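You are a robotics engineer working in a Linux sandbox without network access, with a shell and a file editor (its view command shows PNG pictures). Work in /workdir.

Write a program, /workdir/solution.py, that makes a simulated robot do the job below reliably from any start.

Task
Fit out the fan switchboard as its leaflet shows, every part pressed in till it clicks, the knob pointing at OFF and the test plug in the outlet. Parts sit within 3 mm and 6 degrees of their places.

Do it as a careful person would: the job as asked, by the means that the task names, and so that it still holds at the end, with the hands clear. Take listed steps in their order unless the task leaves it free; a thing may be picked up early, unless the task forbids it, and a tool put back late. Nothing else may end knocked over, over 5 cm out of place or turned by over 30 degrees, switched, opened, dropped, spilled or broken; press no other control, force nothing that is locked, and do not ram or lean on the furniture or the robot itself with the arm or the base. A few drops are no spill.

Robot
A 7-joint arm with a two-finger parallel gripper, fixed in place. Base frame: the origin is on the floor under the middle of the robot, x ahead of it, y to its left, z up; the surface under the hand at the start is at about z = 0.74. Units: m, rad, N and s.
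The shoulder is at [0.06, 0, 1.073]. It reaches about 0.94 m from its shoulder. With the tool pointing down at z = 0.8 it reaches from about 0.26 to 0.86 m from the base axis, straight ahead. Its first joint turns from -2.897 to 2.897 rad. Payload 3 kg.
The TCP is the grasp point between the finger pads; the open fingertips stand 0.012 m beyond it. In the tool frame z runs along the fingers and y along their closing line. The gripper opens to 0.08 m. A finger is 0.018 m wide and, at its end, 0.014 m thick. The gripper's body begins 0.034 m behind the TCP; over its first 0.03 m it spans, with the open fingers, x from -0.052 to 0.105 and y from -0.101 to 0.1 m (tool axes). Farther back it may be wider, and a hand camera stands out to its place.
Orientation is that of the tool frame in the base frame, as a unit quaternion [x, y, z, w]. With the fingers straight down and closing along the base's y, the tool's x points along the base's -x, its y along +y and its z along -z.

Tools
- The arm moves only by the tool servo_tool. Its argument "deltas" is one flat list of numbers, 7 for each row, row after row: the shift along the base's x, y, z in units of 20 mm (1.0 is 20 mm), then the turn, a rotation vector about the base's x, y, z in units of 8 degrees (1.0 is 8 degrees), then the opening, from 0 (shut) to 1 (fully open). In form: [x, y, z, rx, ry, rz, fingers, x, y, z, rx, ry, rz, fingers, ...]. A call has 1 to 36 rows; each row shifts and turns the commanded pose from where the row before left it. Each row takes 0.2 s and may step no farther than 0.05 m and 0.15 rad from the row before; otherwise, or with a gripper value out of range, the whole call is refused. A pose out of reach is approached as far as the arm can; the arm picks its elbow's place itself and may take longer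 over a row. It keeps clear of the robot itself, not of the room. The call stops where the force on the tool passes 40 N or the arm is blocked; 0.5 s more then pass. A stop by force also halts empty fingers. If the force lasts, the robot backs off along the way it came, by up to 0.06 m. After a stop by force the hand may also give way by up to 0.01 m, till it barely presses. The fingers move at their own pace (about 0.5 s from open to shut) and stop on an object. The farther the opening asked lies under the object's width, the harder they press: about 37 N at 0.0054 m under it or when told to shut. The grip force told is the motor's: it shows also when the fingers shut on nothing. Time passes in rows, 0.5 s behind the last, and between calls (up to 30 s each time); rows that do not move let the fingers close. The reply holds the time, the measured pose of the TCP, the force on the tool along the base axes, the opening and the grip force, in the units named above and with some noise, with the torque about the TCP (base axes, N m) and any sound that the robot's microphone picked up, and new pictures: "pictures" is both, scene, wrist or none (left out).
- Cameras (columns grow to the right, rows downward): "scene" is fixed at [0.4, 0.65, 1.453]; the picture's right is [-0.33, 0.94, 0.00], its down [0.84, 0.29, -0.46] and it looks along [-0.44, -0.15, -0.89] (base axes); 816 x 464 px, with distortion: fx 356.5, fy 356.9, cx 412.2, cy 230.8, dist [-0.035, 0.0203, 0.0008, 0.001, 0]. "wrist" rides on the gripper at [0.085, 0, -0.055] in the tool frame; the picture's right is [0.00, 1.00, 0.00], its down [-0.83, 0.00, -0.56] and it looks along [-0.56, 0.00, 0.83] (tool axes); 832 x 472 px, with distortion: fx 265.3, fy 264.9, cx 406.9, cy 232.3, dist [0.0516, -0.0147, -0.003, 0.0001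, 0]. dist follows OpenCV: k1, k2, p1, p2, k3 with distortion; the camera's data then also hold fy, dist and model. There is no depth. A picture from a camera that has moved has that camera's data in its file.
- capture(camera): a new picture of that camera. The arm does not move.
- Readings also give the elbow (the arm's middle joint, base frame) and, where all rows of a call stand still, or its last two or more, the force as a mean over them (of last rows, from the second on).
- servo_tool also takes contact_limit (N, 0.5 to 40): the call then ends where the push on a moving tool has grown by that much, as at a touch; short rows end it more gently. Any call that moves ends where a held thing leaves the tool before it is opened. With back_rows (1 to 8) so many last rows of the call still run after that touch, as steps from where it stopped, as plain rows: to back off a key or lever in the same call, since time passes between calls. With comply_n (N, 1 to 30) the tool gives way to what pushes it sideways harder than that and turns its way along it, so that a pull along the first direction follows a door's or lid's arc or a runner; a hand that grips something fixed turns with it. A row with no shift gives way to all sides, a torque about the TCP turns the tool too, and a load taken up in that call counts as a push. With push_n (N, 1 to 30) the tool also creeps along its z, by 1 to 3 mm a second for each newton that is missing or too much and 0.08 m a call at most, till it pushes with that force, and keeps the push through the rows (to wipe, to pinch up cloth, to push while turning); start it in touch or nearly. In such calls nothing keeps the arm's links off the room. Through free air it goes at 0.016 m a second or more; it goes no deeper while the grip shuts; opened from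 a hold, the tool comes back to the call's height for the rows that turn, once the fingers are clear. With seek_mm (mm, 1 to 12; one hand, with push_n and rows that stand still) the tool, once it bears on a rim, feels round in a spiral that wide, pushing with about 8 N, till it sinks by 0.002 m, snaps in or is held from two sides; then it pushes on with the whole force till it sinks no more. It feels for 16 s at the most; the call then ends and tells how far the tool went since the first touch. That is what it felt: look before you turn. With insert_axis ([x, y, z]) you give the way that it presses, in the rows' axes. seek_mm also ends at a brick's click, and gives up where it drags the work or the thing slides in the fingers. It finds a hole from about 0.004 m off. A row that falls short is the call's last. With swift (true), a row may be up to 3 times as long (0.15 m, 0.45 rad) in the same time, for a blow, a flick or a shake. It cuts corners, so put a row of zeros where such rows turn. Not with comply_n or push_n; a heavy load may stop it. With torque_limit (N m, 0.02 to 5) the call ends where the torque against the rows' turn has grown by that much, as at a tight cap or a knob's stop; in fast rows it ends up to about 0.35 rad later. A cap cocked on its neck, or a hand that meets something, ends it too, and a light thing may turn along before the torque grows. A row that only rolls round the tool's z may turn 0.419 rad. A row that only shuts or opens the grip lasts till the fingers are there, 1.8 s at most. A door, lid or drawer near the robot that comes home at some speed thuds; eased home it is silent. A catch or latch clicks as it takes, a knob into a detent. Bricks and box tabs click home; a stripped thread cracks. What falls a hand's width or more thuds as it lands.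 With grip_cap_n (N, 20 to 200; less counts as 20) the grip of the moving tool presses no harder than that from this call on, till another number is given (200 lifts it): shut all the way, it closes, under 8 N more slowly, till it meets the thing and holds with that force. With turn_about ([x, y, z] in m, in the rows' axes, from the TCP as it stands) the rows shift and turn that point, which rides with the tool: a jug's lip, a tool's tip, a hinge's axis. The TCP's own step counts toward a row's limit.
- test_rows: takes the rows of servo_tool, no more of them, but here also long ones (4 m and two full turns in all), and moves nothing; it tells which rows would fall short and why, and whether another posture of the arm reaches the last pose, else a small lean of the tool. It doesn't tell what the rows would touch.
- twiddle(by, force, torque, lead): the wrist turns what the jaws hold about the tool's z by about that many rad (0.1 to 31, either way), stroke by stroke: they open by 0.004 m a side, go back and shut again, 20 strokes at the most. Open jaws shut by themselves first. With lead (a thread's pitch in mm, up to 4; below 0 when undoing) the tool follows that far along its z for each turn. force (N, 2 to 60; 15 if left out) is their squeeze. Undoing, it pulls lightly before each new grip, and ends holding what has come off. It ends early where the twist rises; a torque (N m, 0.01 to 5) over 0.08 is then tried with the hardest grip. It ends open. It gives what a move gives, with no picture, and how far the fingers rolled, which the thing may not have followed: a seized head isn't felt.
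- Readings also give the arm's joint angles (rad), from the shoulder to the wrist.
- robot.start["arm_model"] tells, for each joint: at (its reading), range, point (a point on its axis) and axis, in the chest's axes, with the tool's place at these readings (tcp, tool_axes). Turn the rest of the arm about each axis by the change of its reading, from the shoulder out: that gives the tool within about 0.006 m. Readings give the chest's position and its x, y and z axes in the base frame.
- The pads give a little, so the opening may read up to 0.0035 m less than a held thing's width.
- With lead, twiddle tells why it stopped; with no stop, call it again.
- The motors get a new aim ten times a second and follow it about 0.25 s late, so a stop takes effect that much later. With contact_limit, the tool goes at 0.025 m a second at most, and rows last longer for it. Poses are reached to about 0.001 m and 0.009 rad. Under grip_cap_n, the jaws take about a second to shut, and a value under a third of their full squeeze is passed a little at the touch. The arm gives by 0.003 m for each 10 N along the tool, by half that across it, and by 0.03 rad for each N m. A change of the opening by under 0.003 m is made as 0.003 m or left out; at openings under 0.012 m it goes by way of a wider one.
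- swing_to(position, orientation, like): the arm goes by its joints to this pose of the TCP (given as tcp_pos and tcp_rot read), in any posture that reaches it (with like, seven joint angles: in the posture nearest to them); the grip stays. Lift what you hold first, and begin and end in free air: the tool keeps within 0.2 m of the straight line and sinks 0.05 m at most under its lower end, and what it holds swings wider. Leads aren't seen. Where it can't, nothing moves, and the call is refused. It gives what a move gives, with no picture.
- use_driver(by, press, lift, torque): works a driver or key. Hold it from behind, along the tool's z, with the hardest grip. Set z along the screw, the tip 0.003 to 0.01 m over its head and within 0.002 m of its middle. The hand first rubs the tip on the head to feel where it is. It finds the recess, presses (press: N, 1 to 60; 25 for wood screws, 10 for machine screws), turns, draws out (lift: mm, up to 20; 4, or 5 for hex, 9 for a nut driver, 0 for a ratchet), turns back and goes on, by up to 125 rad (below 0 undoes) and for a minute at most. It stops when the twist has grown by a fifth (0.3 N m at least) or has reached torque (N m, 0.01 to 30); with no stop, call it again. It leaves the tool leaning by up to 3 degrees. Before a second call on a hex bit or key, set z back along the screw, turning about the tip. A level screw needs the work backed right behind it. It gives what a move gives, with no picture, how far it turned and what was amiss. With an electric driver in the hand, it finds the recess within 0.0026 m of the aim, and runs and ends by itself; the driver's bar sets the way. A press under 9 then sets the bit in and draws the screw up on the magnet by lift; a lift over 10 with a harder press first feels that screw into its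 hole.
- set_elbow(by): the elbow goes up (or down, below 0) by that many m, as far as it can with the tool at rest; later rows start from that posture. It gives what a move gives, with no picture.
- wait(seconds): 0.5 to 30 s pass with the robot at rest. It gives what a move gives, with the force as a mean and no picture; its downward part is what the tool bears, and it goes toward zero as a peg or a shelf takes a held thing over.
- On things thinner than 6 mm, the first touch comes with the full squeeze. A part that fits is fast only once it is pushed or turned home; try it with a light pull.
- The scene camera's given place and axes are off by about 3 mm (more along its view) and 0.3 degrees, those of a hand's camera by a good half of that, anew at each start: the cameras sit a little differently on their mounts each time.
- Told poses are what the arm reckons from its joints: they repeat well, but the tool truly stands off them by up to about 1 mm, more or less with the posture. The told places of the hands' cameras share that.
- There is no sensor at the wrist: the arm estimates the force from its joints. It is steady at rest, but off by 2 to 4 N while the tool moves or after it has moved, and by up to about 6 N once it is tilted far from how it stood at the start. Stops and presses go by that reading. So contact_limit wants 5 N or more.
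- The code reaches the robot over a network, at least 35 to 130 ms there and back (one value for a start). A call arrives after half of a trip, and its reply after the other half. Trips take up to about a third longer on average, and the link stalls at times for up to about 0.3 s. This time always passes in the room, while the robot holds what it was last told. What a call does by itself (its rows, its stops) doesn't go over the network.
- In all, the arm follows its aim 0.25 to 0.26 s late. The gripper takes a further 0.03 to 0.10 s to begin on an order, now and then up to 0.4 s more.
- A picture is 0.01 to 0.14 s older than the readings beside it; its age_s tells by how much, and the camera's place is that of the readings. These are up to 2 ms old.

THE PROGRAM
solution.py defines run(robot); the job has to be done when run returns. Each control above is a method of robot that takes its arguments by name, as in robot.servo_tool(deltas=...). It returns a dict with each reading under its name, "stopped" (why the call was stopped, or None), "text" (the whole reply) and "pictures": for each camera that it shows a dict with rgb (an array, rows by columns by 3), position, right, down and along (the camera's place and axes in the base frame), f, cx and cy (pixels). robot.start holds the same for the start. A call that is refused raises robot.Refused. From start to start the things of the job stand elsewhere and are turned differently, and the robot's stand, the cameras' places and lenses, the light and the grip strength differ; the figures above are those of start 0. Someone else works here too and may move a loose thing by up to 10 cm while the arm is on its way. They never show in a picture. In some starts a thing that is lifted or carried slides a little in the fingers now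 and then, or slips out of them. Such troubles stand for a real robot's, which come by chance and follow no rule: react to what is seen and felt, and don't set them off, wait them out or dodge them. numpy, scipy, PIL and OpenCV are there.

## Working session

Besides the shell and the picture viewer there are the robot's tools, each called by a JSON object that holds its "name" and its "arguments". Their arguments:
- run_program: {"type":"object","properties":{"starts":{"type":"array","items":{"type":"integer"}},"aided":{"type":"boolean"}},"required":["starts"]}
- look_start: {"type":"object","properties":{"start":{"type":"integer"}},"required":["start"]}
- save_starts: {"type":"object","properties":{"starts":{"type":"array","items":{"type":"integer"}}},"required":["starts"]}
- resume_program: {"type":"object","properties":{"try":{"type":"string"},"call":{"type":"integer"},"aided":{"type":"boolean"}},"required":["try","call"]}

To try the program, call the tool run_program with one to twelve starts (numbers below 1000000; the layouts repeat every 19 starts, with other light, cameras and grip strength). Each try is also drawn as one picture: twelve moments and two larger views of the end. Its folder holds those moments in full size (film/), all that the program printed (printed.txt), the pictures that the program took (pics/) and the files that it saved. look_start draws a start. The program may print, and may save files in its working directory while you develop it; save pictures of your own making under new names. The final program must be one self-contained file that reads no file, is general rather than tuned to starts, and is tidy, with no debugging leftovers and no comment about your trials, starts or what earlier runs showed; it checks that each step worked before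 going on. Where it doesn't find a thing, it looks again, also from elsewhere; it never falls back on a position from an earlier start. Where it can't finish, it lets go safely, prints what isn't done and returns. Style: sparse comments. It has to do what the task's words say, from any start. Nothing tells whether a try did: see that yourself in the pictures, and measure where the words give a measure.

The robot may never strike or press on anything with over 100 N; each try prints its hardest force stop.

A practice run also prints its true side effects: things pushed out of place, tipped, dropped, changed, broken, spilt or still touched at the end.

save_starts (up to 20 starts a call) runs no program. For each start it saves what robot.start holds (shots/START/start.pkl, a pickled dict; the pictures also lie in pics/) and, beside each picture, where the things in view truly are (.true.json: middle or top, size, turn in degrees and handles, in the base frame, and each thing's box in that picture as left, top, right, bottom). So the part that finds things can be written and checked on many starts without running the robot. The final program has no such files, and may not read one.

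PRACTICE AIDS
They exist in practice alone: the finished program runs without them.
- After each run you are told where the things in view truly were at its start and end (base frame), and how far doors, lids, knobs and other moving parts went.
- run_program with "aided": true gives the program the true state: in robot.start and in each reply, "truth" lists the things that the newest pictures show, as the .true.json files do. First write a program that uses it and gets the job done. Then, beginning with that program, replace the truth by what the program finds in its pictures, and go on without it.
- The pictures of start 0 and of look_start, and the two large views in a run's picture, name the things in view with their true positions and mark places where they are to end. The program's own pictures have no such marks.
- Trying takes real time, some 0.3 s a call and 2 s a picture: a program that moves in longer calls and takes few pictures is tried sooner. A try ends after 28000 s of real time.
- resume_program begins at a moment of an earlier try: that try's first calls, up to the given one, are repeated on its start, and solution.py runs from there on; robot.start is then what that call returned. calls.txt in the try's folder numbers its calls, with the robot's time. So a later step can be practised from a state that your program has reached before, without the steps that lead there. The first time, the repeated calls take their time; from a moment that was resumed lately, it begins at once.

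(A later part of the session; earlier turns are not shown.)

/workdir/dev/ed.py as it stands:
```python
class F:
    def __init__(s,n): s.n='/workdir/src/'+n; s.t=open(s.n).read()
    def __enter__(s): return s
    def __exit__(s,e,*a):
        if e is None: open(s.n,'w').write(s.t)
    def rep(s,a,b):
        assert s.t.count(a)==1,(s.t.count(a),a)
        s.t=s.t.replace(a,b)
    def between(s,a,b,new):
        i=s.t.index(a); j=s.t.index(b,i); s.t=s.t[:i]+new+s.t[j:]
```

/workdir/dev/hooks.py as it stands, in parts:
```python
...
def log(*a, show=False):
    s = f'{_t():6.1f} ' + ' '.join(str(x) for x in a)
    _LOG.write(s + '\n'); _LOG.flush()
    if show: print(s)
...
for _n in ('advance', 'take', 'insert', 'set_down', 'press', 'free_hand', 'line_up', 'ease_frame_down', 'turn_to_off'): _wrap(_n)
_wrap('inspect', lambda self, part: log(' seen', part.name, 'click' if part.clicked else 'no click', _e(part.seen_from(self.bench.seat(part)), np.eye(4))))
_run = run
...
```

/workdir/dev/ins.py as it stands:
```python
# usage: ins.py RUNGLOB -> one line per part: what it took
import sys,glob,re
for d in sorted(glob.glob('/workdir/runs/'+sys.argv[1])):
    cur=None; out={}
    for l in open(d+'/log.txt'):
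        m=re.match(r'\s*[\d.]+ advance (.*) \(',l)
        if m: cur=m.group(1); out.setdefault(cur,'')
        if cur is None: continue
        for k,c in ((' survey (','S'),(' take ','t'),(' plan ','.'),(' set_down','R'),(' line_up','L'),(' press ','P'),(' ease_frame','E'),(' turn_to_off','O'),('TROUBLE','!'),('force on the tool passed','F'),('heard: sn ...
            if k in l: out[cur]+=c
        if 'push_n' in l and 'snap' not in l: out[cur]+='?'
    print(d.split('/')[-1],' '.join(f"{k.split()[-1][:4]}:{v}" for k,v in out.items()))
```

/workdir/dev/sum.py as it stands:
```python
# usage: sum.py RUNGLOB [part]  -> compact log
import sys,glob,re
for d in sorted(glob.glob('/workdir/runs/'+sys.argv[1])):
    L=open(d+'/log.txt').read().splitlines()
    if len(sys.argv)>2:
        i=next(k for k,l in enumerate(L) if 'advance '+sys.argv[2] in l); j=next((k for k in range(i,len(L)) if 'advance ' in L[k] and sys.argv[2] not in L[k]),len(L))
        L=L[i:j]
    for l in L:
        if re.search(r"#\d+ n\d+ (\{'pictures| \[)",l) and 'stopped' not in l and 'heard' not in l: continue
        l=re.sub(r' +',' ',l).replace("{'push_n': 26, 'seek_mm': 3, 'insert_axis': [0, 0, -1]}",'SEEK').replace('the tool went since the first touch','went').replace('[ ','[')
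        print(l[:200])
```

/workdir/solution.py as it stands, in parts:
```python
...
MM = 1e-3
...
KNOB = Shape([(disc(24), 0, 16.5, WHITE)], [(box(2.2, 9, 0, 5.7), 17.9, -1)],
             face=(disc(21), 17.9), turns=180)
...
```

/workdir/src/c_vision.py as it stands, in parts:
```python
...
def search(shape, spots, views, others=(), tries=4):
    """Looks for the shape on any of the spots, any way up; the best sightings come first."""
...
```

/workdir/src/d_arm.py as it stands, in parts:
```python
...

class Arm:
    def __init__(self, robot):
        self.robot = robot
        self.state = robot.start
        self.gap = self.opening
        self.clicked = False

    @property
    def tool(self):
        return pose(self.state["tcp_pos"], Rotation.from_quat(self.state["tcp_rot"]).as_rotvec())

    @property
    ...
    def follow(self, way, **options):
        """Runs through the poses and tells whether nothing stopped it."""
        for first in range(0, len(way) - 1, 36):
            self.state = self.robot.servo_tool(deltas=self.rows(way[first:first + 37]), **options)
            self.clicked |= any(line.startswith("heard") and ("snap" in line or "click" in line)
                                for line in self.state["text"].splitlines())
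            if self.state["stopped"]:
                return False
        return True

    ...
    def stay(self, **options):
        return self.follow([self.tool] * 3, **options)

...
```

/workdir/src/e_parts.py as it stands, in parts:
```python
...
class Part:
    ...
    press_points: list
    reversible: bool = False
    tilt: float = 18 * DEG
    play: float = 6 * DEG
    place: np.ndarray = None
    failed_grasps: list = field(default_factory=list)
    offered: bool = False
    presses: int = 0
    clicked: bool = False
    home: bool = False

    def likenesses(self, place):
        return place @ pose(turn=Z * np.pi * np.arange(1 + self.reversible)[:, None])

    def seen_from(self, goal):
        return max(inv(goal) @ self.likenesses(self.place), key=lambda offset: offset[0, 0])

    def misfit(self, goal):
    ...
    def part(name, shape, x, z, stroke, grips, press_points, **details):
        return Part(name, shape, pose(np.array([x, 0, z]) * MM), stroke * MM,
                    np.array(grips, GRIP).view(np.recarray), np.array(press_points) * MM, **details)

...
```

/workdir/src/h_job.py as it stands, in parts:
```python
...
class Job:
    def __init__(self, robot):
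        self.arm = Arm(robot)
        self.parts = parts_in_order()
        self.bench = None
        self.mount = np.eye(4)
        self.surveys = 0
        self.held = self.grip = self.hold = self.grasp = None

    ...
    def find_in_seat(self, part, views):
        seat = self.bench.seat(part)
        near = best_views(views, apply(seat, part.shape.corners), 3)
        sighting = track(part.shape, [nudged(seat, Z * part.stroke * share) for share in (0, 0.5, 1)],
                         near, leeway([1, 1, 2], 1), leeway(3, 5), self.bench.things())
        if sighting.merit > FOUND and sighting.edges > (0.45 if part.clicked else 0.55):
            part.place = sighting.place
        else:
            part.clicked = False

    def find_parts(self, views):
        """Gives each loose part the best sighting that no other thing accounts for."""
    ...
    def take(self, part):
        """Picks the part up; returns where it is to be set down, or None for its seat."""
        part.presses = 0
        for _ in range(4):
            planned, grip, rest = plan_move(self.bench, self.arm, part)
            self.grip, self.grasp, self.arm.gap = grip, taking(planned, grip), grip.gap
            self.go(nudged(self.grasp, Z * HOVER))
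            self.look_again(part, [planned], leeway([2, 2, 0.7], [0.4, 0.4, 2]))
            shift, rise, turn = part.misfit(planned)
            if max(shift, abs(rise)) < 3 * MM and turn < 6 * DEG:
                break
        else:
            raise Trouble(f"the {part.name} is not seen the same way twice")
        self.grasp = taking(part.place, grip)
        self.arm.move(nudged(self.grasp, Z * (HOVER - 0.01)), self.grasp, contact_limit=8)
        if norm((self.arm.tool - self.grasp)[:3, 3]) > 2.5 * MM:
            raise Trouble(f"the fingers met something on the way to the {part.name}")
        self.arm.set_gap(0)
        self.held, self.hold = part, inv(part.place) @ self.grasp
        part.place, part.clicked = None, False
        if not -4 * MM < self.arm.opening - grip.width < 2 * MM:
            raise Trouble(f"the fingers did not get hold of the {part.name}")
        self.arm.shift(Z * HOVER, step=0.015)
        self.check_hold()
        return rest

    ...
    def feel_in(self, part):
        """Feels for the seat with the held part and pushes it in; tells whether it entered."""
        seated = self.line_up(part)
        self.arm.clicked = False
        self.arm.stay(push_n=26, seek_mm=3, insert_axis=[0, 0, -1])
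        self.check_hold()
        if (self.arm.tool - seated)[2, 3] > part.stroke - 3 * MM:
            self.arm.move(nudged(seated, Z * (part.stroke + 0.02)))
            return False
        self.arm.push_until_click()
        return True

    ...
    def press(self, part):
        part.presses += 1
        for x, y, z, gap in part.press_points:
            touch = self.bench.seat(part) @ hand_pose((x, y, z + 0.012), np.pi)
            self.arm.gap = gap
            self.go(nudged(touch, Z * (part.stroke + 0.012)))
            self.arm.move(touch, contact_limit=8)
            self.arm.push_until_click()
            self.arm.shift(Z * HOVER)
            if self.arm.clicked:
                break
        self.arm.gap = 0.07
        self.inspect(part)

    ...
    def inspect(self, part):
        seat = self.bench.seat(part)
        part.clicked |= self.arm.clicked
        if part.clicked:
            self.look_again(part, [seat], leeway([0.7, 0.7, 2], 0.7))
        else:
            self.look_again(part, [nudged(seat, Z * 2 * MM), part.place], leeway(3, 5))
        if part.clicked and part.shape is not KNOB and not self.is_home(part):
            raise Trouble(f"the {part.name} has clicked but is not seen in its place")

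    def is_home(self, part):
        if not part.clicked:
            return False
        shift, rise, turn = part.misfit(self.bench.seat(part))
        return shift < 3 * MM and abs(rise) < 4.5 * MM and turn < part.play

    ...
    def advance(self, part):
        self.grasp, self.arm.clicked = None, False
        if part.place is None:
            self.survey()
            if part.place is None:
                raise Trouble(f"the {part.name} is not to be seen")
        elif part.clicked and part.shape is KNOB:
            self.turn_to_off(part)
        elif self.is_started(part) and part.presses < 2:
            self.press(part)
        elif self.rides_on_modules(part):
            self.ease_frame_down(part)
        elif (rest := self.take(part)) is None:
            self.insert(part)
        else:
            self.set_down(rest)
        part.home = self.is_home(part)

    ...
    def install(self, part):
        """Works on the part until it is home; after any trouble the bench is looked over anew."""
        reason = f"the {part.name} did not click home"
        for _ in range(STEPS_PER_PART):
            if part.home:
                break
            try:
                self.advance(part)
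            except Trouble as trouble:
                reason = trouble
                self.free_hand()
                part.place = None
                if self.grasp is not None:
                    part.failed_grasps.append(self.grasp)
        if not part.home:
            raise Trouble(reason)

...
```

```bash
cd /workdir; cat > dev/misses.py <<'EOF'
import sys,glob,re,numpy as np
for pat in sys.argv[1:]:
  for d in sorted(glob.glob('/workdir/runs/'+pat)):
    L=open(d+'/log.txt').read().split('\n'); stage=''
    for k,l in enumerate(L):
        m=re.match(r'\s*[\d.]+ (\w+) (.*)\(call',l)
        if m: stage=m.group(1)+' '+m.group(2)
        m=re.search(r'#(\d+) n(\d+) (.*?)\[(.*?)\] miss \[(.*?)\] F \[(.*?)\] op (\S+)(.*)',l) if 'push_n' not in l else None
        if m:
            miss=np.array(m.group(5).split(),float); F=np.array(eval(m.group(6)))
            if np.hypot(*miss[:2])>2.5 and 'stopped' not in l: print(d[-11:],stage,'#'+m.group(1),'n'+m.group(2),miss,F,m.group(7),m.group(8))
EOF
python3 dev/misses.py '01[789]*' '020*' '022*' | cut -c1-200; echo; grep -h push_n runs/01[789]*/log.txt runs/02[02]*/log.txt | grep -v snap | sed "s/{'push_n.*1\]}//" | cut -c1-260
```

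```text
/018_start5 line_up fuse  #70 n4 [ 0.3  3.7  3.5 -0.4 -0.2 -0. ] [-0.5 -0.5  1. ] 49.0  
/019_start8 line_up regulator  #137 n4 [ 8.4  4.9  3.5 -1.   0.3  1.1] [-1.4  0.1  0.3] 48.9  ['heard: pop']
020_start18 insert knob  #221 n31 [ 1.6  2.  -0.8 -0.2  0.  -0.7] [1.2 0.5 0.9] 22.9  
022_start37 free_hand  #199 n2 [-5.   0.6 21.4  0.3 -0.4  0.1] [0.8 2.1 0.9] 80.0  

 159.0    #71 n2  [-59.1  -0.4  17.2 179.   -0.1  -1.8] miss [-0.3  0.  17.3 -0.9 -0.8  0. ] F [0.2, -0.5, 1.8] op 44.1 ['the tool went since the first touch: [-0.0002, 0.0001, -0.01', 'stopped in row 2: it sank and bears again, or is held from t']
 188.3    #89 n2  [ -34.3   -0.9   25.9 -179.4    0.3    0.8] miss [-0.5  1.   9.5  0.2 -1.8  0.1] F [0.4, 0.6, 4.1] op 44.1 ['the tool went since the first touch: [-0.0009, -0.0004, -0.0', 'stopped in row 2: it sank and bears again, or is held from t']
 233.9    #109 n2  [ 66.7  -0.6  16.6 179.4   0.8  -1. ] miss [-0.5 -0.2 18.9 -0.6 -0.3 -0.9] F [0.0, 1.2, 3.0] op 44.7 ['the tool went since the first touch: [0.0001, 0.0, 0.0001]', 'stopped in row 2: it sank and bears again, or is held from t']
  81.0    #33 n2  [ -77.5   -1.    14.9   -0.3 -179.8    0.4] miss [-3.2 -0.8 22.9 -1.1 -0.6 -0.8] F [-2.8, -1.2, 3.8] op 44.2 ['the tool went since the first touch: [0.0013, 0.0029, -0.018', 'stopped in row 2: it sank and bears again, or is held from t']
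 147.2    #63 n2  [-73.3  -0.7  14.5  -3.3 179.8  -0.2] miss [-6.8 -0.9 21.2 -0.6 -0.9 -2.3] F [5.3, -0.2, 8.9] op 44.2 ['the tool went since the first touch: [0.0003, 0.0053, -0.000']
 180.2    #81 n2  [-54.2  -2.9  31.    0.3 177.5  -1.3] miss [-3.1 -0.6 10.5  0.1 -2.  -0.5] F [-0.4, 0.2, 2.3] op 44.2 ['the tool went since the first touch: [0.0006, 0.0033, -0.010', 'stopped in row 2: it sank and bears again, or is held from t']
 186.4    #85 n2  [ -57.3   -0.9   23.2   -1.3 -179.4    0.8] miss [-0.   0.6 10.7 -0.3  1.1 -0.2] F [-1.7, 0.8, 3.0] op 44.2 ['the tool went since the first touch: [0.0, 0.0004, -0.0063]', 'stopped in row 2: it sank and bears again, or is held from t']
 295.0    #168 n2  [-54.9  -1.1  14.4   1.  179.9  -0. ] miss [-0.8 -0.3 19.2 -0.3  0.3  0. ] F [-3.4, 0.5, 3.3] op 44.2 ['the tool went since the first touch: [0.0003, 0.0007, 0.0]', 'stopped in row 2: the force on the tool passed its limit at ']
  89.6    #33 n2  [-70.8  -2.8  33.1 179.4   0.8  -1.9] miss [-0.4  2.6  8.6  0.1  0.2  1. ] F [0.0, -0.4, 9.4] op 44.2 ['the tool went since the first touch: [-0.003, 0.0, -0.0004]']
 261.6    #130 n2  [   1.    -0.5   30.3 -123.9 -117.9  -11.8] miss [-2.8  1.6  7.3 -2.1 -0.7 -0.3] F [1.0, -1.0, 2.2] op 44.2 ['the tool went since the first touch: [-0.0008, -0.002, -0.00', 'stopped in row 2: it sank and bears again, or is held from t']
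 321.7    #163 n2  [  -1.7   -0.9   15.8 -179.6    0.2    0.4] miss [-1.2  0.5 19.3  0.2 -0.2 -0.1] F [1.1, -0.5, 0.9] op 44.2 ['the tool went since the first touch: [-0.0003, -0.0002, 0.00', 'stopped in row 2: it sank and bears again, or is held from t']
 274.5    #130 n2  [ -1.2   0.4  15.7 179.8  -1.   -0.1] miss [ 0.6  0.2 19.3 -0.4  0.1  0.6] F [11.0, 15.2, 4.4] op 43.9 ['the tool went since the first touch: [-0.0001, -0.0004, 0.00']
 152.8    #71 n2  [ -58.     0.4   15.  -179.9    0.4    0.2] miss [-0.7 -0.5 19.2 -0.3 -0.   0.5] F [0.6, 0.0, 3.5] op 44.2 ['the tool went since the first touch: [0.0, -0.0002, -0.0099]', 'stopped in row 2: it sank and bears again, or is held from t']
 253.7    #122 n2  [  -0.2   -0.1   16.2 -179.6    0.     0.5] miss [-0.8  0.2 20.3  0.4  0.1 -0.2] F [1.3, 0.7, 0.5] op 44.2 ['the tool went since the first touch: [-0.0006, 0.0, 0.001]', 'stopped in row 2: it sank and bears again, or is held from t']
 375.7    #189 n2  [  -0.2   -2.    41.1 -127.9 -125.4   -1.2] miss [-4.  -0.  12.6 -0.3  1.   0.9] F [0.0, -3.3, 1.2] op 23.2 ['the tool went since the first touch: [-0.0032, -0.0029, -0.0', 'stopped in row 2: it sank and bears again, or is held from t']
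 387.2    #193 n2  [ -1.4  -0.2  42.8 129.7 121.1   0.5] miss [-1.6 -1.1 10.   0.3 -0.1 -0.6] F [0.2, -0.6, 1.1] op 23.2 ['the tool went since the first touch: [-0.0021, -0.001, -0.00', 'stopped in row 2: it sank and bears again, or is held from t']
 395.7    #197 n2  [ -1.2   0.5  42.3 130.1 122.3  -2.3] miss [-1.3 -0.7  9.  -0.3 -2.3 -0.9] F [-0.8, -1.7, 0.1] op 23.2 ['the tool went since the first touch: [-0.0014, -0.0004, -0.0', 'stopped in row 2: it sank and bears again, or is held from t']
 527.3    #259 n2  [  7.1  -1.8  52.4 173.2 -46.9   3.6] miss [ 4.7  0.3  2.2 -0.4 -0.3  2.1] F [2.1, -1.6, 7.5] op 23.2 ['the tool went since the first touch: [0.001, -0.0047, -0.002']
 155.8    #69 n2  [ -56.5    1.    15.6 -180.     0.1    0.8] miss [-0.1  0.  19.7  0.2 -0.2 -0.2] F [-1.6, 1.1, 3.3] op 44.2 ['the tool went since the first touch: [-0.0002, 0.0001, -0.01', 'stopped in row 2: it sank and bears again, or is held from t']
 242.3    #120 n2  [  -1.     0.7   16.1 -179.9    0.5    0.1] miss [-0.2  0.6 20.4 -0.1  0.   0.4] F [-1.1, -0.4, 4.5] op 44.1 ['the tool went since the first touch: [-0.0003, -0.0002, -0.0', 'stopped in row 2: it sank and bears again, or is held from t']
 129.7    #58 n2  [-80.8   0.9  15.1 179.9  -0.1   0.5] miss [-1.   0.  19.4  0.5 -1.3  0.5] F [1.6, 0.2, 1.3] op 44.3 ['the tool went since the first touch: [-0.0005, -0.0002, -0.0', 'stopped in row 2: it sank and bears again, or is held from t']
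 271.6    #138 n2  [ 65.9   0.3  16.3 180.    0.1  -0. ] miss [ 0.2  0.7 18.8  0.1  0.  -0.5] F [-0.5, -1.1, 1.4] op 44.6 ['the tool went since the first touch: [-0.0003, 0.0008, -0.01', 'stopped in row 2: it sank and bears again, or is held from t']
 295.0    #137 n2  [ -1.1  -0.3  15.8 179.3   0.8  -1.5] miss [ 0.4 -0.2 18.8 -0.9 -1.2 -0.8] F [-0.8, 2.0, -1.4] op 44.0 ['the tool went since the first touch: [0.0004, -0.0003, 0.000', 'stopped in row 2: it sank and bears again, or is held from t']
  83.5    #34 n2  [ -79.8    1.3   15.7 -179.9    1.1   -0. ] miss [-0.5  0.1 18.9  0.4  0.3  0.6] F [-0.3, 0.6, 0.9] op 44.2 ['the tool went since the first touch: [-0.0006, 0.0003, -0.01', 'stopped in row 2: it sank and bears again, or is held from t']
 123.8    #62 n2  [ -57.     1.1   15.7 -179.8    0.7   -0.2] miss [-0.8  0.4 19.6  0.1  0.2  0.5] F [0.0, -2.2, 4.0] op 44.2 ['the tool went since the first touch: [-0.0008, 0.0002, -0.01', 'stopped in row 2: it sank and bears again, or is held from t']
```

```bash
cd /workdir; cat > /tmp/e.py <<'EOF'
exec(open('/workdir/dev/ed.py').read())
with F('d_arm.py') as f:
    f.between('            self.clicked |= any(', '            if self.state["stopped"]', '''            heard = "".join(line for line in self.state["text"].splitlines()
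                            if line.startswith("heard"))
            self.clicked = (self.clicked or "snap" in heard or "click" in heard) and "pop" not in heard
''')
    f.rep('class Arm:\n', 'class Arm:\n    """The arm counts a part as clicked from its click until it is heard to pop out."""\n\n')
with F('e_parts.py') as f:
    f.rep("    clicked: bool = False\n", "")
with F('h_job.py') as f:
    f.rep("(0.45 if part.clicked else 0.55)", "(0.45 if self.arm.clicked else 0.55)")
    f.rep("        else:\n            part.clicked = False\n", "        else:\n            self.arm.clicked = False\n")
    f.rep("        part.place, part.clicked = None, False\n", "        part.place, self.arm.clicked = None, False\n")
    f.rep("        self.arm.clicked = False\n        self.arm.stay(push_n", "        self.arm.stay(push_n")
    f.rep("        if (self.arm.tool - seated)[2, 3] > part.stroke - 3 * MM:", "        if not self.arm.clicked and (self.arm.tool - seated)[2, 3] > part.stroke - 3 * MM:")
    f.rep("        part.clicked |= self.arm.clicked\n        if part.clicked:\n", "        if self.arm.clicked:\n")
    f.rep("if part.clicked and part.shape is not KNOB and", "if self.arm.clicked and part.shape is not KNOB and")
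    f.rep("        if not part.clicked:\n            return False", "        if not self.arm.clicked:\n            return False")
    f.rep("self.grasp, self.arm.clicked = None, False", "self.grasp = None")
    f.rep("elif part.clicked and part.shape is KNOB:", "elif self.arm.clicked and part.shape is KNOB:")
    f.rep('        reason = f"the {part.name} did not click home"\n', '        self.arm.clicked = False\n        reason = f"the {part.name} did not click home"\n')
EOF
python3 /tmp/e.py; grep -n "clicked" src/*.py; sed -i "s/'click' if part.clicked else/'click' if self.arm.clicked else/" dev/hooks.py; sed -i "s/('heard: snap','\*')/('heard: snap','*'),('heard: pop','o')/" dev/ins.py;  python3 dev/build.py hooks; python3 -m pyflakes solution.py 2>&1 | head
```

```text
src/d_arm.py:58:    """The arm counts a part as clicked from its click until it is heard to pop out."""
src/d_arm.py:64:        self.clicked = False
src/d_arm.py:89:            self.clicked = (self.clicked or "snap" in heard or "click" in heard) and "pop" not in heard
src/d_arm.py:106:            if self.clicked or self.push > FIRM or not self.shift(-Z * 2.5 * MM):
src/h_job.py:108:        if sighting.merit > FOUND and sighting.edges > (0.45 if self.arm.clicked else 0.55):
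src/h_job.py:111:            self.arm.clicked = False
src/h_job.py:187:        part.place, self.arm.clicked = None, False
src/h_job.py:234:        if not self.arm.clicked and (self.arm.tool - seated)[2, 3] > part.stroke - 3 * MM:
src/h_job.py:259:            if self.arm.clicked:
src/h_job.py:304:        if self.arm.clicked:
src/h_job.py:308:        if self.arm.clicked and part.shape is not KNOB and not self.is_home(part):
src/h_job.py:309:            raise Trouble(f"the {part.name} has clicked but is not seen in its place")
src/h_job.py:312:        if not self.arm.clicked:
src/h_job.py:333:        elif self.arm.clicked and part.shape is KNOB:
src/h_job.py:358:        self.arm.clicked = False
src/h_job.py:392:    print(f"Not fitted: {', '.join(left)}." if left else "All parts have clicked home.")
python3.13: No module named pyflakes
```

{"name": "run_program", "arguments": {"starts": [20,25,26,27,28,29,30,31]}}

```text
start 20: the program ran to its end; ended at 351 s after 175 calls; force stops 0; side effects: none; picture: runs/023_start20/film.png
truly, at the start (base frame, m): black fuse module middle [0.543, -0.028, 0.758], turned -163.0 degrees; red lamp module middle [0.455, -0.335, 0.755], turned -34.0 degrees; white switch module middle [0.281, -0.217, 0.756], turned 87.0 degrees; grey regulator module middle [0.366, -0.108, 0.759], turned -3.0 degrees; white switch module middle [0.253, -0.279, 0.756], turned 123.0 degrees; white outlet module middle [0.478, 0.041, 0.754], turned -139.0 degrees; cover frame middle [0.63, -0.219, 0.745], turned -108.0 degrees; speed knob middle [0.459, -0.071, 0.749], turned 158.0 degrees; orange test plug middle [0.403, -0.43, 0.761], turned -4.0 degrees; yellow scrap tray middle [0.622, 0.064, 0.752], turned -135.0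 degrees; white grille middle [0.739, 0.195, 0.822], turned -135.0 degrees; red spinner nut middle [0.739, 0.195, 0.815], turned -135.0 degrees; cracked impeller middle [0.751, -0.054, 0.756], turned -135.0 degrees
truly, at the end (base frame, m): black fuse module middle [0.501, -0.156, 0.78], turned -135.0 degrees; red lamp module middle [0.485, -0.172, 0.778], turned 45.0 degrees; white switch module middle [0.422, -0.236, 0.778], turned 45.0 degrees; grey regulator module middle [0.446, -0.212, 0.782], turned -135.0 degrees; white switch module middle [0.47, -0.188, 0.778], turned -135.0 degrees; white outlet module middle [0.398, -0.26, 0.777], turned -135.0 degrees; cover frame middle [0.446, -0.212, 0.785], turned 45.0 degrees; speed knob middle [0.446, -0.212, 0.8], turned -135.0 degrees; orange test plug middle [0.399, -0.26, 0.796], turned -135.0 degrees; red t-shirt middle [0.18, -0.474, 0.757], its own corners (two of the hem, then the upper outer ends) [[0.206, -0.583, 0.757], [0.267, -0.439, 0.753], [0.093, -0.312, 0.761], [0.06, -0.408, 0.784]], the middle of its top edge [0.119, -0.469, 0.741], 36% lying open; switchboard leaflet middle [0.712, -0.445, 0.873], turned -136.0 degrees; yellow scrap tray middle [0.622, 0.064, 0.752], turned -135.0 degrees
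All parts have clicked home.
 351.4 end {'calls': 175, 'views': 40}

start 25: the program ran to its end; ended at 365 s after 176 calls; force stops 1, the hardest at 40 N; side effects: none; picture: runs/023_start25/film.png
truly, at the start (base frame, m): black fuse module middle [0.163, 0.317, 0.758], turned 137.0 degrees; red lamp module middle [0.485, 0.499, 0.755], turned 81.0 degrees; white switch module middle [0.228, 0.297, 0.756], turned -5.0 degrees; grey regulator module middle [0.282, 0.25, 0.759], turned -175.0 degrees; white switch module middle [0.142, 0.404, 0.756], turned 57.0 degrees; white outlet module middle [0.042, 0.5, 0.754], turned 125.0 degrees; cover frame middle [0.347, 0.597, 0.745], turned -34.0 degrees; speed knob middle [0.19, 0.673, 0.749], turned -73.0 degrees; orange test plug middle [0.396, 0.375, 0.761], turned 143.0 degrees; red t-shirt middle [0.509, 0.215, 0.757], its own corners (two of the hem, then the upper outer ends) [[0.619, 0.241, 0.757], [0.474, 0.302, 0.753], [0.348, 0.128, 0.761], [0.444, 0.095, 0.784]], the middle of its top edge [0.504, 0.154, 0.741], 36% lying open
truly, at the end (base frame, m): black fuse module middle [0.192, 0.537, 0.78], turned 135.0 degrees; red lamp module middle [0.208, 0.521, 0.778], turned 135.0 degrees; white switch module middle [0.224, 0.505, 0.778], turned -45.0 degrees; grey regulator module middle [0.248, 0.481, 0.782], turned -45.0 degrees; white switch module middle [0.271, 0.457, 0.778], turned 135.0 degrees; white outlet module middle [0.295, 0.433, 0.777], turned -45.0 degrees; cover frame middle [0.248, 0.481, 0.785], turned 135.0 degrees; speed knob middle [0.248, 0.481, 0.8], turned -43.0 degrees; orange test plug middle [0.296, 0.434, 0.796], turned -45.0 degrees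; red t-shirt middle [0.509, 0.215, 0.757], its own corners (two of the hem, then the upper outer ends) [[0.619, 0.241, 0.757], [0.474, 0.302, 0.753], [0.348, 0.128, 0.761], [0.444, 0.095, 0.784]], the middle of its top edge [0.504, 0.154, 0.741], 36% lying open; switchboard leaflet middle [0.48, 0.75, 0.873], turned -46.0 degrees; yellow scrap tray middle [-0.028, 0.658, 0.752], turned -45.0 degrees
All parts have clicked home.
 364.5 end {'calls': 176, 'views': 40}

start 26: the program ran to its end; ended at 324 s after 163 calls; force stops 1, the hardest at 40 N; side effects: none; picture: runs/023_start26/film.png
truly, at the start (base frame, m): black fuse module middle [0.479, 0.341, 0.758], turned -164.0 degrees; red lamp module middle [0.275, 0.381, 0.755], turned 43.0 degrees; white switch module middle [0.344, 0.353, 0.756], turned -53.0 degrees; grey regulator module middle [0.439, 0.23, 0.759], turned -103.0 degrees; white switch module middle [0.39, 0.289, 0.756], turned -25.0 degrees; white outlet module middle [0.198, 0.477, 0.754], turned -118.0 degrees; cover frame middle [0.412, 0.654, 0.745], turned -50.0 degrees; speed knob middle [0.278, 0.629, 0.749], turned -135.0 degrees; orange test plug middle [0.589, 0.513, 0.763], turned 104.0 degrees
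truly, at the end (base frame, m): black fuse module middle [0.334, 0.537, 0.78], turned -45.0 degrees; red lamp module middle [0.349, 0.521, 0.778], turned 135.0 degrees; white switch module middle [0.365, 0.505, 0.778], turned -45.0 degrees; grey regulator module middle [0.389, 0.481, 0.782], turned -45.0 degrees; white switch module middle [0.413, 0.457, 0.778], turned -45.0 degrees; white outlet module middle [0.437, 0.433, 0.777], turned -45.0 degrees; cover frame middle [0.389, 0.481, 0.785], turned 135.0 degrees; speed knob middle [0.389, 0.481, 0.8], turned -45.0 degrees; orange test plug middle [0.437, 0.434, 0.796], turned -45.0 degrees; switchboard leaflet middle [0.603, 0.733, 0.873], turned -41.0 degrees; yellow scrap tray middle [0.113, 0.658, 0.752], turned -45.0 degrees
All parts have clicked home.
 323.7 end {'calls': 163, 'views': 38}

start 27: the program ran to its end; ended at 349 s after 184 calls; force stops 0; side effects: none; picture: runs/023_start27/film.png
truly, at the start (base frame, m): black fuse module middle [0.426, 0.271, 0.758], turned 26.0 degrees; red lamp module middle [0.419, 0.122, 0.755], turned 81.0 degrees; white switch module middle [0.394, 0.191, 0.756], turned 128.0 degrees; grey regulator module middle [0.598, 0.051, 0.759], turned -114.0 degrees; white switch module middle [0.393, 0.434, 0.756], turned -61.0 degrees; white outlet module middle [0.446, 0.361, 0.754], turned 112.0 degrees; cover frame middle [0.712, 0.307, 0.745], turned -97.0 degrees; speed knob middle [0.529, 0.41, 0.749], turned 84.0 degrees; orange test plug middle [0.724, 0.1, 0.763], turned 59.0 degrees; red t-shirt middle [0.562, -0.158, 0.757], its own corners (two of the hem, then the upper outer ends) [[0.658, -0.217, 0.757], [0.599, -0.072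, 0.753], [0.387, -0.105, 0.761], [0.431, -0.197, 0.784]], the middle of its top edge [0.515, -0.198, 0.741], 36% lying open
truly, at the end (base frame, m): black fuse module middle [0.565, 0.294, 0.78], turned 90.0 degrees; red lamp module middle [0.565, 0.271, 0.777], turned 90.0 degrees; white switch module middle [0.565, 0.248, 0.779], turned 90.0 degrees; grey regulator module middle [0.565, 0.215, 0.782], turned -90.0 degrees; white switch module middle [0.565, 0.181, 0.778], turned -90.0 degrees; white outlet module middle [0.565, 0.148, 0.777], turned -90.0 degrees; cover frame middle [0.565, 0.215, 0.785], turned 90.0 degrees; speed knob middle [0.565, 0.215, 0.8], turned -90.0 degrees; orange test plug middle [0.566, 0.148, 0.796], turned -90.0 degrees; red t-shirt middle [0.562, -0.158, 0.757], its own corners (two of the hem, then the upper outer ends) [[0.658, -0.217, 0.757], [0.599, -0.072, 0.753], [0.387, -0.105, 0.761], [0.431, -0.197, 0.784]], the middle of its top edge [0.515, -0.198, 0.741], 36% lying open; switchboard leaflet middle [0.911, 0.223, 0.873], turned -87.0 degrees; yellow scrap tray middle [0.495, 0.535, 0.752], turned -90.0 degrees
 256.2 TROUBLE the knob is not where it was
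All parts have clicked home.
 348.8 end {'calls': 184, 'views': 45}

start 28: the program ran to its end; ended at 333 s after 162 calls; force stops 0; side effects: none; picture: runs/023_start28/film.png
truly, at the start (base frame, m): black fuse module middle [0.215, 0.359, 0.758], turned 98.0 degrees; red lamp module middle [0.19, 0.439, 0.755], turned -136.0 degrees; white switch module middle [0.27, 0.404, 0.756], turned 28.0 degrees; grey regulator module middle [0.339, 0.299, 0.759], turned 156.0 degrees; white switch module middle [0.057, 0.495, 0.756], turned 14.0 degrees; white outlet module middle [0.209, 0.625, 0.754], turned -145.0 degrees; cover frame middle [0.381, 0.599, 0.745], turned -49.0 degrees; speed knob middle [0.156, 0.49, 0.749], turned -174.0 degrees; orange test plug middle [0.491, 0.376, 0.761], turned -108.0 degrees; red t-shirt middle [0.58, 0.215, 0.757], its own corners (two of the hem, then the upper outer ends) [[0.689, 0.241, 0.757], [0.545, 0.302, 0.753], [0.418, 0.128, 0.761], [0.515, 0.095, 0.784]], the middle of its top edge [0.575, 0.154, 0.741], 36% lying open
truly, at the end (base frame, m): black fuse module middle [0.263, 0.537, 0.78], turned 135.0 degrees; red lamp module middle [0.279, 0.521, 0.778], turned -45.0 degrees; white switch module middle [0.342, 0.457, 0.778], turned 135.0 degrees; grey regulator module middle [0.318, 0.481, 0.782], turned -45.0 degrees; white switch module middle [0.294, 0.505, 0.778], turned -45.0 degrees; white outlet module middle [0.366, 0.433, 0.777], turned -45.0 degrees; cover frame middle [0.318, 0.481, 0.785], turned 135.0 degrees; speed knob middle [0.318, 0.481, 0.8], turned -45.0 degrees; orange test plug middle [0.367, 0.434, 0.796], turned -45.0 degrees; switchboard leaflet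 middle [0.508, 0.736, 0.873], turned -46.0 degrees; red t-shirt middle [0.58, 0.215, 0.757], its own corners (two of the hem, then the upper outer ends) [[0.689, 0.241, 0.757], [0.545, 0.302, 0.753], [0.418, 0.128, 0.761], [0.515, 0.095, 0.784]], the middle of its top edge [0.575, 0.154, 0.741], 36% lying open; yellow scrap tray middle [0.043, 0.658, 0.752], turned -45.0 degrees
All parts have clicked home.
 332.6 end {'calls': 162, 'views': 38}

start 29: the program ran to its end; ended at 505 s after 259 calls; force stops 0; side effects: none; picture: runs/023_start29/film.png
truly, at the start (base frame, m): black fuse module middle [0.032, 0.71, 0.758], turned -3.0 degrees; red lamp module middle [0.449, 0.396, 0.755], turned -114.0 degrees; white switch module middle [0.379, 0.441, 0.756], turned -84.0 degrees; grey regulator module middle [0.414, 0.624, 0.759], turned -169.0 degrees; white switch module middle [0.352, 0.393, 0.756], turned -103.0 degrees; white outlet module middle [0.26, 0.433, 0.754], turned -179.0 degrees; cover frame middle [0.194, 0.698, 0.745], turned -4.0 degrees; speed knob middle [0.023, 0.506, 0.749], turned -148.0 degrees; orange test plug middle [0.357, 0.74, 0.762], turned -167.0 degrees; red t-shirt middle [0.608, 0.562, 0.757], its own corners (two of the hem, then the upper outer ends) [[0.666, 0.658, 0.757], [0.521, 0.599, 0.753], [0.555, 0.387, 0.761], [0.646, 0.431, 0.784]], the middle of its top edge [0.648, 0.516, 0.741], 36% lying open
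truly, at the end (base frame, m): black fuse module middle [0.156, 0.565, 0.78], turned 0.0 degrees; red lamp module middle [0.179, 0.565, 0.778], turned 0.0 degrees; white switch module middle [0.201, 0.565, 0.779], turned 0.0 degrees; grey regulator module middle [0.235, 0.565, 0.782], turned 0.0 degrees; white switch module middle [0.269, 0.565, 0.778], turned 0.0 degrees; white outlet module middle [0.302, 0.565, 0.777], turned 0.0 degrees; cover frame middle [0.235, 0.565, 0.785], turned -180.0 degrees; speed knob middle [0.235, 0.565, 0.8], turned -2.0 degrees; orange test plug middle [0.302, 0.566, 0.796], turned 0.0 degrees; red t-shirt middle [0.608, 0.562, 0.757], its own corners (two of the hem, then the upper outer ends) [[0.666, 0.658, 0.757], [0.521, 0.599, 0.753], [0.555, 0.387, 0.761], [0.646, 0.431, 0.784]], the middle of its top edge [0.648, 0.516, 0.741], 36% lying open; switchboard leaflet middle [0.188, 0.918, 0.873], turned -4.0 degrees; yellow scrap tray middle [-0.085, 0.495, 0.752], turned 0.0 degrees
 315.7 TROUBLE the test plug has left the fingers
 368.5 TROUBLE the arm was stopped on its way
 395.2 TROUBLE the test plug is not to be seen
All parts have clicked home.
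 505.1 end {'calls': 259, 'views': 65}

start 30: the program ran to its end; ended at 370 s after 196 calls; force stops 0; side effects: none; picture: runs/023_start30/film.png
truly, at the start (base frame, m): black fuse module middle [0.557, -0.013, 0.759], turned 176.0 degrees; red lamp module middle [0.308, 0.052, 0.755], turned -164.0 degrees; white switch module middle [0.374, -0.017, 0.756], turned -96.0 degrees; grey regulator module middle [0.33, 0.174, 0.759], turned -44.0 degrees; white switch module middle [0.34, 0.281, 0.756], turned -33.0 degrees; white outlet module middle [0.342, 0.355, 0.754], turned -178.0 degrees; cover frame middle [0.617, 0.242, 0.745], turned -96.0 degrees; speed knob middle [0.464, 0.344, 0.749], turned 72.0 degrees; orange test plug middle [0.65, 0.062, 0.761], turned -146.0 degrees; yellow scrap tray middle [0.395, 0.485, 0.752], turned -90.0 degrees; switchboard leaflet middle [0.816, 0.219, 0.873], turned -87.0 degrees
truly, at the end (base frame, m): black fuse module middle [0.465, 0.244, 0.78], turned -90.0 degrees; red lamp module middle [0.465, 0.221, 0.778], turned -90.0 degrees; white switch module middle [0.465, 0.199, 0.778], turned -90.0 degrees; grey regulator module middle [0.465, 0.165, 0.782], turned -90.0 degrees; white switch module middle [0.465, 0.131, 0.778], turned -90.0 degrees; white outlet module middle [0.465, 0.098, 0.777], turned -90.0 degrees; cover frame middle [0.465, 0.165, 0.785], turned -90.0 degrees; speed knob middle [0.465, 0.165, 0.8], turned -89.0 degrees; orange test plug middle [0.466, 0.097, 0.796], turned -90.0 degrees; red t-shirt middle [0.462, -0.208, 0.757], its own corners (two of the hem, then the upper outer ends) [[0.558, -0.267, 0.757], [0.499, -0.122, 0.753], [0.287, -0.155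, 0.761], [0.331, -0.247, 0.784]], the middle of its top edge [0.415, -0.248, 0.741], 36% lying open; switchboard leaflet middle [0.816, 0.219, 0.873], turned -87.0 degrees; yellow scrap tray middle [0.395, 0.485, 0.752], turned -90.0 degrees
 240.9 TROUBLE the cover frame is not where it was
All parts have clicked home.
 370.0 end {'calls': 196, 'views': 47}

start 31: the program ran to its end; ended at 275 s after 151 calls; force stops 0; side effects: none; picture: runs/023_start31/film.png
truly, at the start (base frame, m): black fuse module middle [0.37, 0.417, 0.758], turned -38.0 degrees; red lamp module middle [0.153, 0.482, 0.755], turned -16.0 degrees; white switch module middle [0.252, 0.381, 0.756], turned 97.0 degrees; grey regulator module middle [0.075, 0.519, 0.759], turned 165.0 degrees; white switch module middle [0.203, 0.419, 0.756], turned -68.0 degrees; white outlet module middle [-0.001, 0.591, 0.754], turned -116.0 degrees; cover frame middle [0.312, 0.715, 0.745], turned 121.0 degrees; speed knob middle [0.084, 0.678, 0.749], turned -141.0 degrees; orange test plug middle [0.439, 0.482, 0.761], turned -118.0 degrees; red t-shirt middle [0.509, 0.285, 0.757], its own corners (two of the hem, then the upper outer ends) [[0.619, 0.312, 0.757], [0.474, 0.373, 0.753], [0.348, 0.199, 0.761], [0.444, 0.166, 0.784]], the middle of its top edge [0.504, 0.224, 0.741], 36% lying open; orange t-shirt middle [0.702, 0.018, 0.756], its own corners (two of the hem, then the upper outer ends) [[0.796, -0.043, 0.742], [0.723, -0.001, 0.749], [0.649, -0.04, 0.741], [0.722, -0.008, 0.741]], the middle of its top edge [0.621, 0.181, 0.753], 34% lying open
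truly, at the end (base frame, m): black fuse module middle [0.192, 0.607, 0.78], turned -45.0 degrees; red lamp module middle [0.208, 0.591, 0.777], turned -45.0 degrees; white switch module middle [0.272, 0.528, 0.778], turned 135.0 degrees; grey regulator module middle [0.248, 0.551, 0.782], turned -45.0 degrees; white switch module middle [0.224, 0.576, 0.778], turned -45.0 degrees; white outlet module middle [0.295, 0.504, 0.777], turned -45.0 degrees; cover frame middle [0.248, 0.551, 0.785], turned 135.0 degrees; speed knob middle [0.248, 0.551, 0.8], turned -46.0 degrees; orange test plug middle [0.296, 0.504, 0.796], turned -45.0 degrees; red t-shirt middle [0.509, 0.285, 0.757], its own corners (two of the hem, then the upper outer ends) [[0.619, 0.312, 0.757], [0.474, 0.373, 0.753], [0.348, 0.199, 0.761], [0.444, 0.166, 0.784]], the middle of its top edge [0.504, 0.224, 0.741], 36% lying open; switchboard leaflet middle [0.492, 0.813, 0.873], turned -42.0 degrees; yellow scrap tray middle [-0.028, 0.728, 0.752], turned -45.0 degrees
All parts have clicked home.
 274.6 end {'calls': 151, 'views': 36}
```

```bash
cd /workdir; python3 dev/ins.py '023*' | cut -c1-250; f() { python3 dev/sum.py $1 "$2" | cut -c1-210 | grep -v "free_hand\|advance\|survey\|no reach"; echo; }; f 023_start29 test | grep -v view
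```

```text
023_start20 fuse:St.L* lamp:t.Rt.L* swit:t.L* swit:t.L* regu:t.L* outl:t.L* fram:t.LP* knob:t.L* plug:t.Rt.L*
023_start25 fuse:St.Rt.L* lamp:t.Rt.L* swit:t.L* swit:t.L* regu:t.L* outl:t.L* fram:t.LFP* knob:t.L* plug:t.L*
023_start26 fuse:St.L* lamp:t.L* swit:t.L* swit:t.L* regu:t.L* outl:t.L* fram:t.LPF* knob:t.L* plug:t.Rt.L*
023_start27 fuse:St.L* lamp:t.L* swit:t.L* swit:t.L* regu:t.L* outl:t.L* fram:t.LEP* knob:t.!St.L* plug:t.L*
023_start28 fuse:St.L* lamp:t.L* swit:t.L* swit:t.L* regu:t.L* outl:t.L* fram:t.LP* knob:t.L* plug:t.Rt.L*
023_start29 fuse:St.L* lamp:t.L* swit:t.L* swit:t.L* regu:t.L* outl:t.L* fram:t.LP* knob:t.L* plug:t.Rt..v!St.Rv!S!St.Rt..L*
023_start30 fuse:St.Rt.L* lamp:t.L* swit:t.L* swit:t.L* regu:t.L* outl:t.L* fram:t.!St.LEP* knob:t.L* plug:t.L*
023_start31 fuse:St.L* lamp:t.L* swit:t.L* swit:t.L* regu:t.L* outl:t.L* fram:t.LP* knob:t.L* plug:t.L*
 278.2 take test plug (call 137)
 278.2 plan test plug grip [-0. -9.2 -32.9 11.8 -11.8 89.4] gap 51 rest [60. -120. -40.5 0. 0. -150. ] 4.6s
 288.0 track [122. 174.7 -39.1 1. -4.3 -167.6] moved [0.3 0.2 0.2 0.3 -0.1 0.1] e0.64 c0.77 m0.87
 290.9 #143 n4 {'contact_limit': 8} [119.3 185.4 -6.6 -133.9 108.1 14.1] miss [-0.2 0.2 -0.1 -0.1 0.1 0.1] F [-0.3, -1.9, 1.1] op 50.8 
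 293.9 set_down (call 145)
 298.2 track [59.7 -118.1 -15.5 -0.3 -0.2 -149.8] moved [-0.8 -1.6 -0.5 0.1 0.3 0.2] e0.62 c0.70 m0.00
 300.3 #148 n1 {'contact_limit': 6} [55.7 -114.1 -5.9 -148.3 85.8 19.8] miss [-0. 0.2 -1.1 0.2 -0.2 -0.2] F [0.1, 1.4, 1.0] op 36.8 ['stopped in row 1: the force on the tool changed by as much a']
 302.6 take test plug (call 150)
 302.6 plan test plug grip [0. 0. -33. -0. -0. -180.] gap 53 rest None 0.1s
 307.5 track [62.1 -122.6 -39. 0. 0.1 -148.3] moved [-0.5 3.2 0.3 0.1 -0.2 1.6] e0.86 c0.29 m0.64
 307.5 plan test plug grip [0. 0. -33. -0. -0. -180.] gap 53 rest None 0.0s
 310.0 track [62.3 -122.5 -39.1 0.3 0. -148.5] moved [-0.3 0. -0.1 0.1 0.1 -0.2] e0.83 c0.26 m0.63
 312.8 #157 n4 {'contact_limit': 8} [62. -123. -6.7 -49. 172.9 -0.3] miss [0.4 -0.2 0.6 0.2 -0. -0.1] F [1.0, -1.3, 0.2] op 52.8 
 315.7 #159 n4 [62.4 -123. 38.2 -49. 172.8 -0.2] miss [-0.3 0.1 -0.1 0. -0.1 0. ] F [0.8, -1.3, 0.7] op 0.0 ['stopped in row 4: the held thing left the tool; the commande']
 315.7 TROUBLE the test plug has left the fingers
 343.5 board [235. 565.5 778.8] mount [-1.3 -0. -4.3 0.1 -0.1 -0.1]
 343.5 test plug [73.5 -116.5 -24.4 -120.9 15.2 -121.4]
 343.5 take test plug (call 181)
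 343.5 plan test plug grip [-9. 0. -30. 0. 90. 0.] gap 53 rest [-49. -101. -20.5 46.7 -80.9 46.7] 3.5s
 361.3 track [73.1 -116.5 -24.7 -120.9 15.8 -121.3] moved [-0.3 0. -0.4 -0.3 -0. 0.3] e0.71 c0.49 m0.82
 364.1 #185 n4 {'contact_limit': 8} [103.2 -117.5 -16.2 -179.8 2.9 0. ] miss [0.1 -0. 0.5 0.1 0. 0.1] F [-0.8, -2.7, -0.7] op 52.6 
 366.9 set_down (call 187)
 368.5 #188 n19 [50.8 -121.2 28.3 166.4 -58.6 -1.8] miss [-62.4 -88.7 -35.9 7.7 11.9 -80.4] F [-0.5, -0.7, -0.9] op 0.0 ['stopped in row 6: the held thing left the tool; the commande']
 368.5 TROUBLE the arm was stopped on its way
 395.2 board [235.1 565.4 778.5] mount [-1.3 -0.4 -3.9 0. -0.1 -0.2]
 395.2 test plug None
 395.2 TROUBLE the test plug is not to be seen
 434.2 board [235.1 565.5 778.8] mount [-1.2 -0.3 -4.1 0. -0.1 -0.1]
 434.2 test plug [38.3 -173.6 -23.4 1. 90.3 -21.8]
 434.2 take test plug (call 231)
 434.2 plan test plug grip [2.6 0. -31.5 90. 0. -155.9] gap 53 rest [-60. -119.9 -40.5 0. 0. 90. ] 3.6s
 453.8 track [37.4 -172.8 -23.9 1.5 90.7 -22.7] moved [0.4 0.7 -1.1 0.9 0.6 -0.3] e0.84 c0.61 m0.89
 456.7 #235 n4 {'contact_limit': 8} [68. -181. -21.3 -168.9 22.5 45.2] miss [0.2 -0.2 -0. -0.2 0. -0.3] F [0.9, -0.9, -0.1] op 53.0 
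 459.5 set_down (call 237)
 469.3 track [-59.1 -124.4 -14. -8.3 5.3 90.1] moved [-1.1 -0.1 -0. -0.1 -0. -13.1] e0.82 c0.44 m0.00
 471.1 #240 n1 {'contact_limit': 6} [-59.8 -120.9 -6.7 -84. -105.2 -40. ] miss [1.1 0.1 -0.2 -0.1 0.2 0.2] F [-2.5, -0.6, -0.2] op 41.6 
 473.4 take test plug (call 242)
 473.4 plan test plug grip [0. 0. -33. 0. 0. 0.] gap 53 rest None 0.1s
 481.5 track [-59.7 -124.8 -39.7 0.7 0.4 90.9] moved [-0.4 0.7 -1.7 2.5 -8.8 1.1] e0.92 c0.30 m0.85
 481.5 plan test plug grip [0. 0. -33. 0. 0. 0.] gap 53 rest None 0.1s
 484.2 track [-59.8 -124.9 -39.7 0.6 0.3 90.8] moved [-0.1 0.1 0. -0.2 0. -0. ] e0.79 c0.45 m0.71
 487.2 #249 n4 {'contact_limit': 8} [-59.7 -124.7 -7. -127.9 126.6 0.3] miss [-0.3 0.2 0.3 -0.2 0. 0.2] F [-0.6, -3.3, -1.4] op 52.6 
 490.0 insert test plug (call 251)
 493.4 line_up test plug (call 252)
 494.4 track [68.7 1. 30.9 -0.7 -0.2 -0.1] moved [0.5 0.8 0.2 -0. -0.2 0. ] e0.68 c0.54 m0.00
 500.2 #255 n2 SEEK [68.1 0.7 26.7 0.6 179.8 -0.1] miss [-1.2 1.2 20.4 0.2 -0.3 0.8] F [1.2, -0.5, 0.5] op 39.2 ['went: [-0.0001, 0.0004, -0.01', 'heard: snap', 'stopped in row 2: it sank and bears ag
 502.5 inspect test plug (call 257)
 503.5 track [68. 1.1 -6.6 -0.4 -0. -0. ] moved [0.5 1.1 -0.6 -0.4 -0. -0. ] e0.87 c0.40 m0.80
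 503.5 seen test plug click [0.5 1.1 -0.6 -0.4 -0. -0. ]
```

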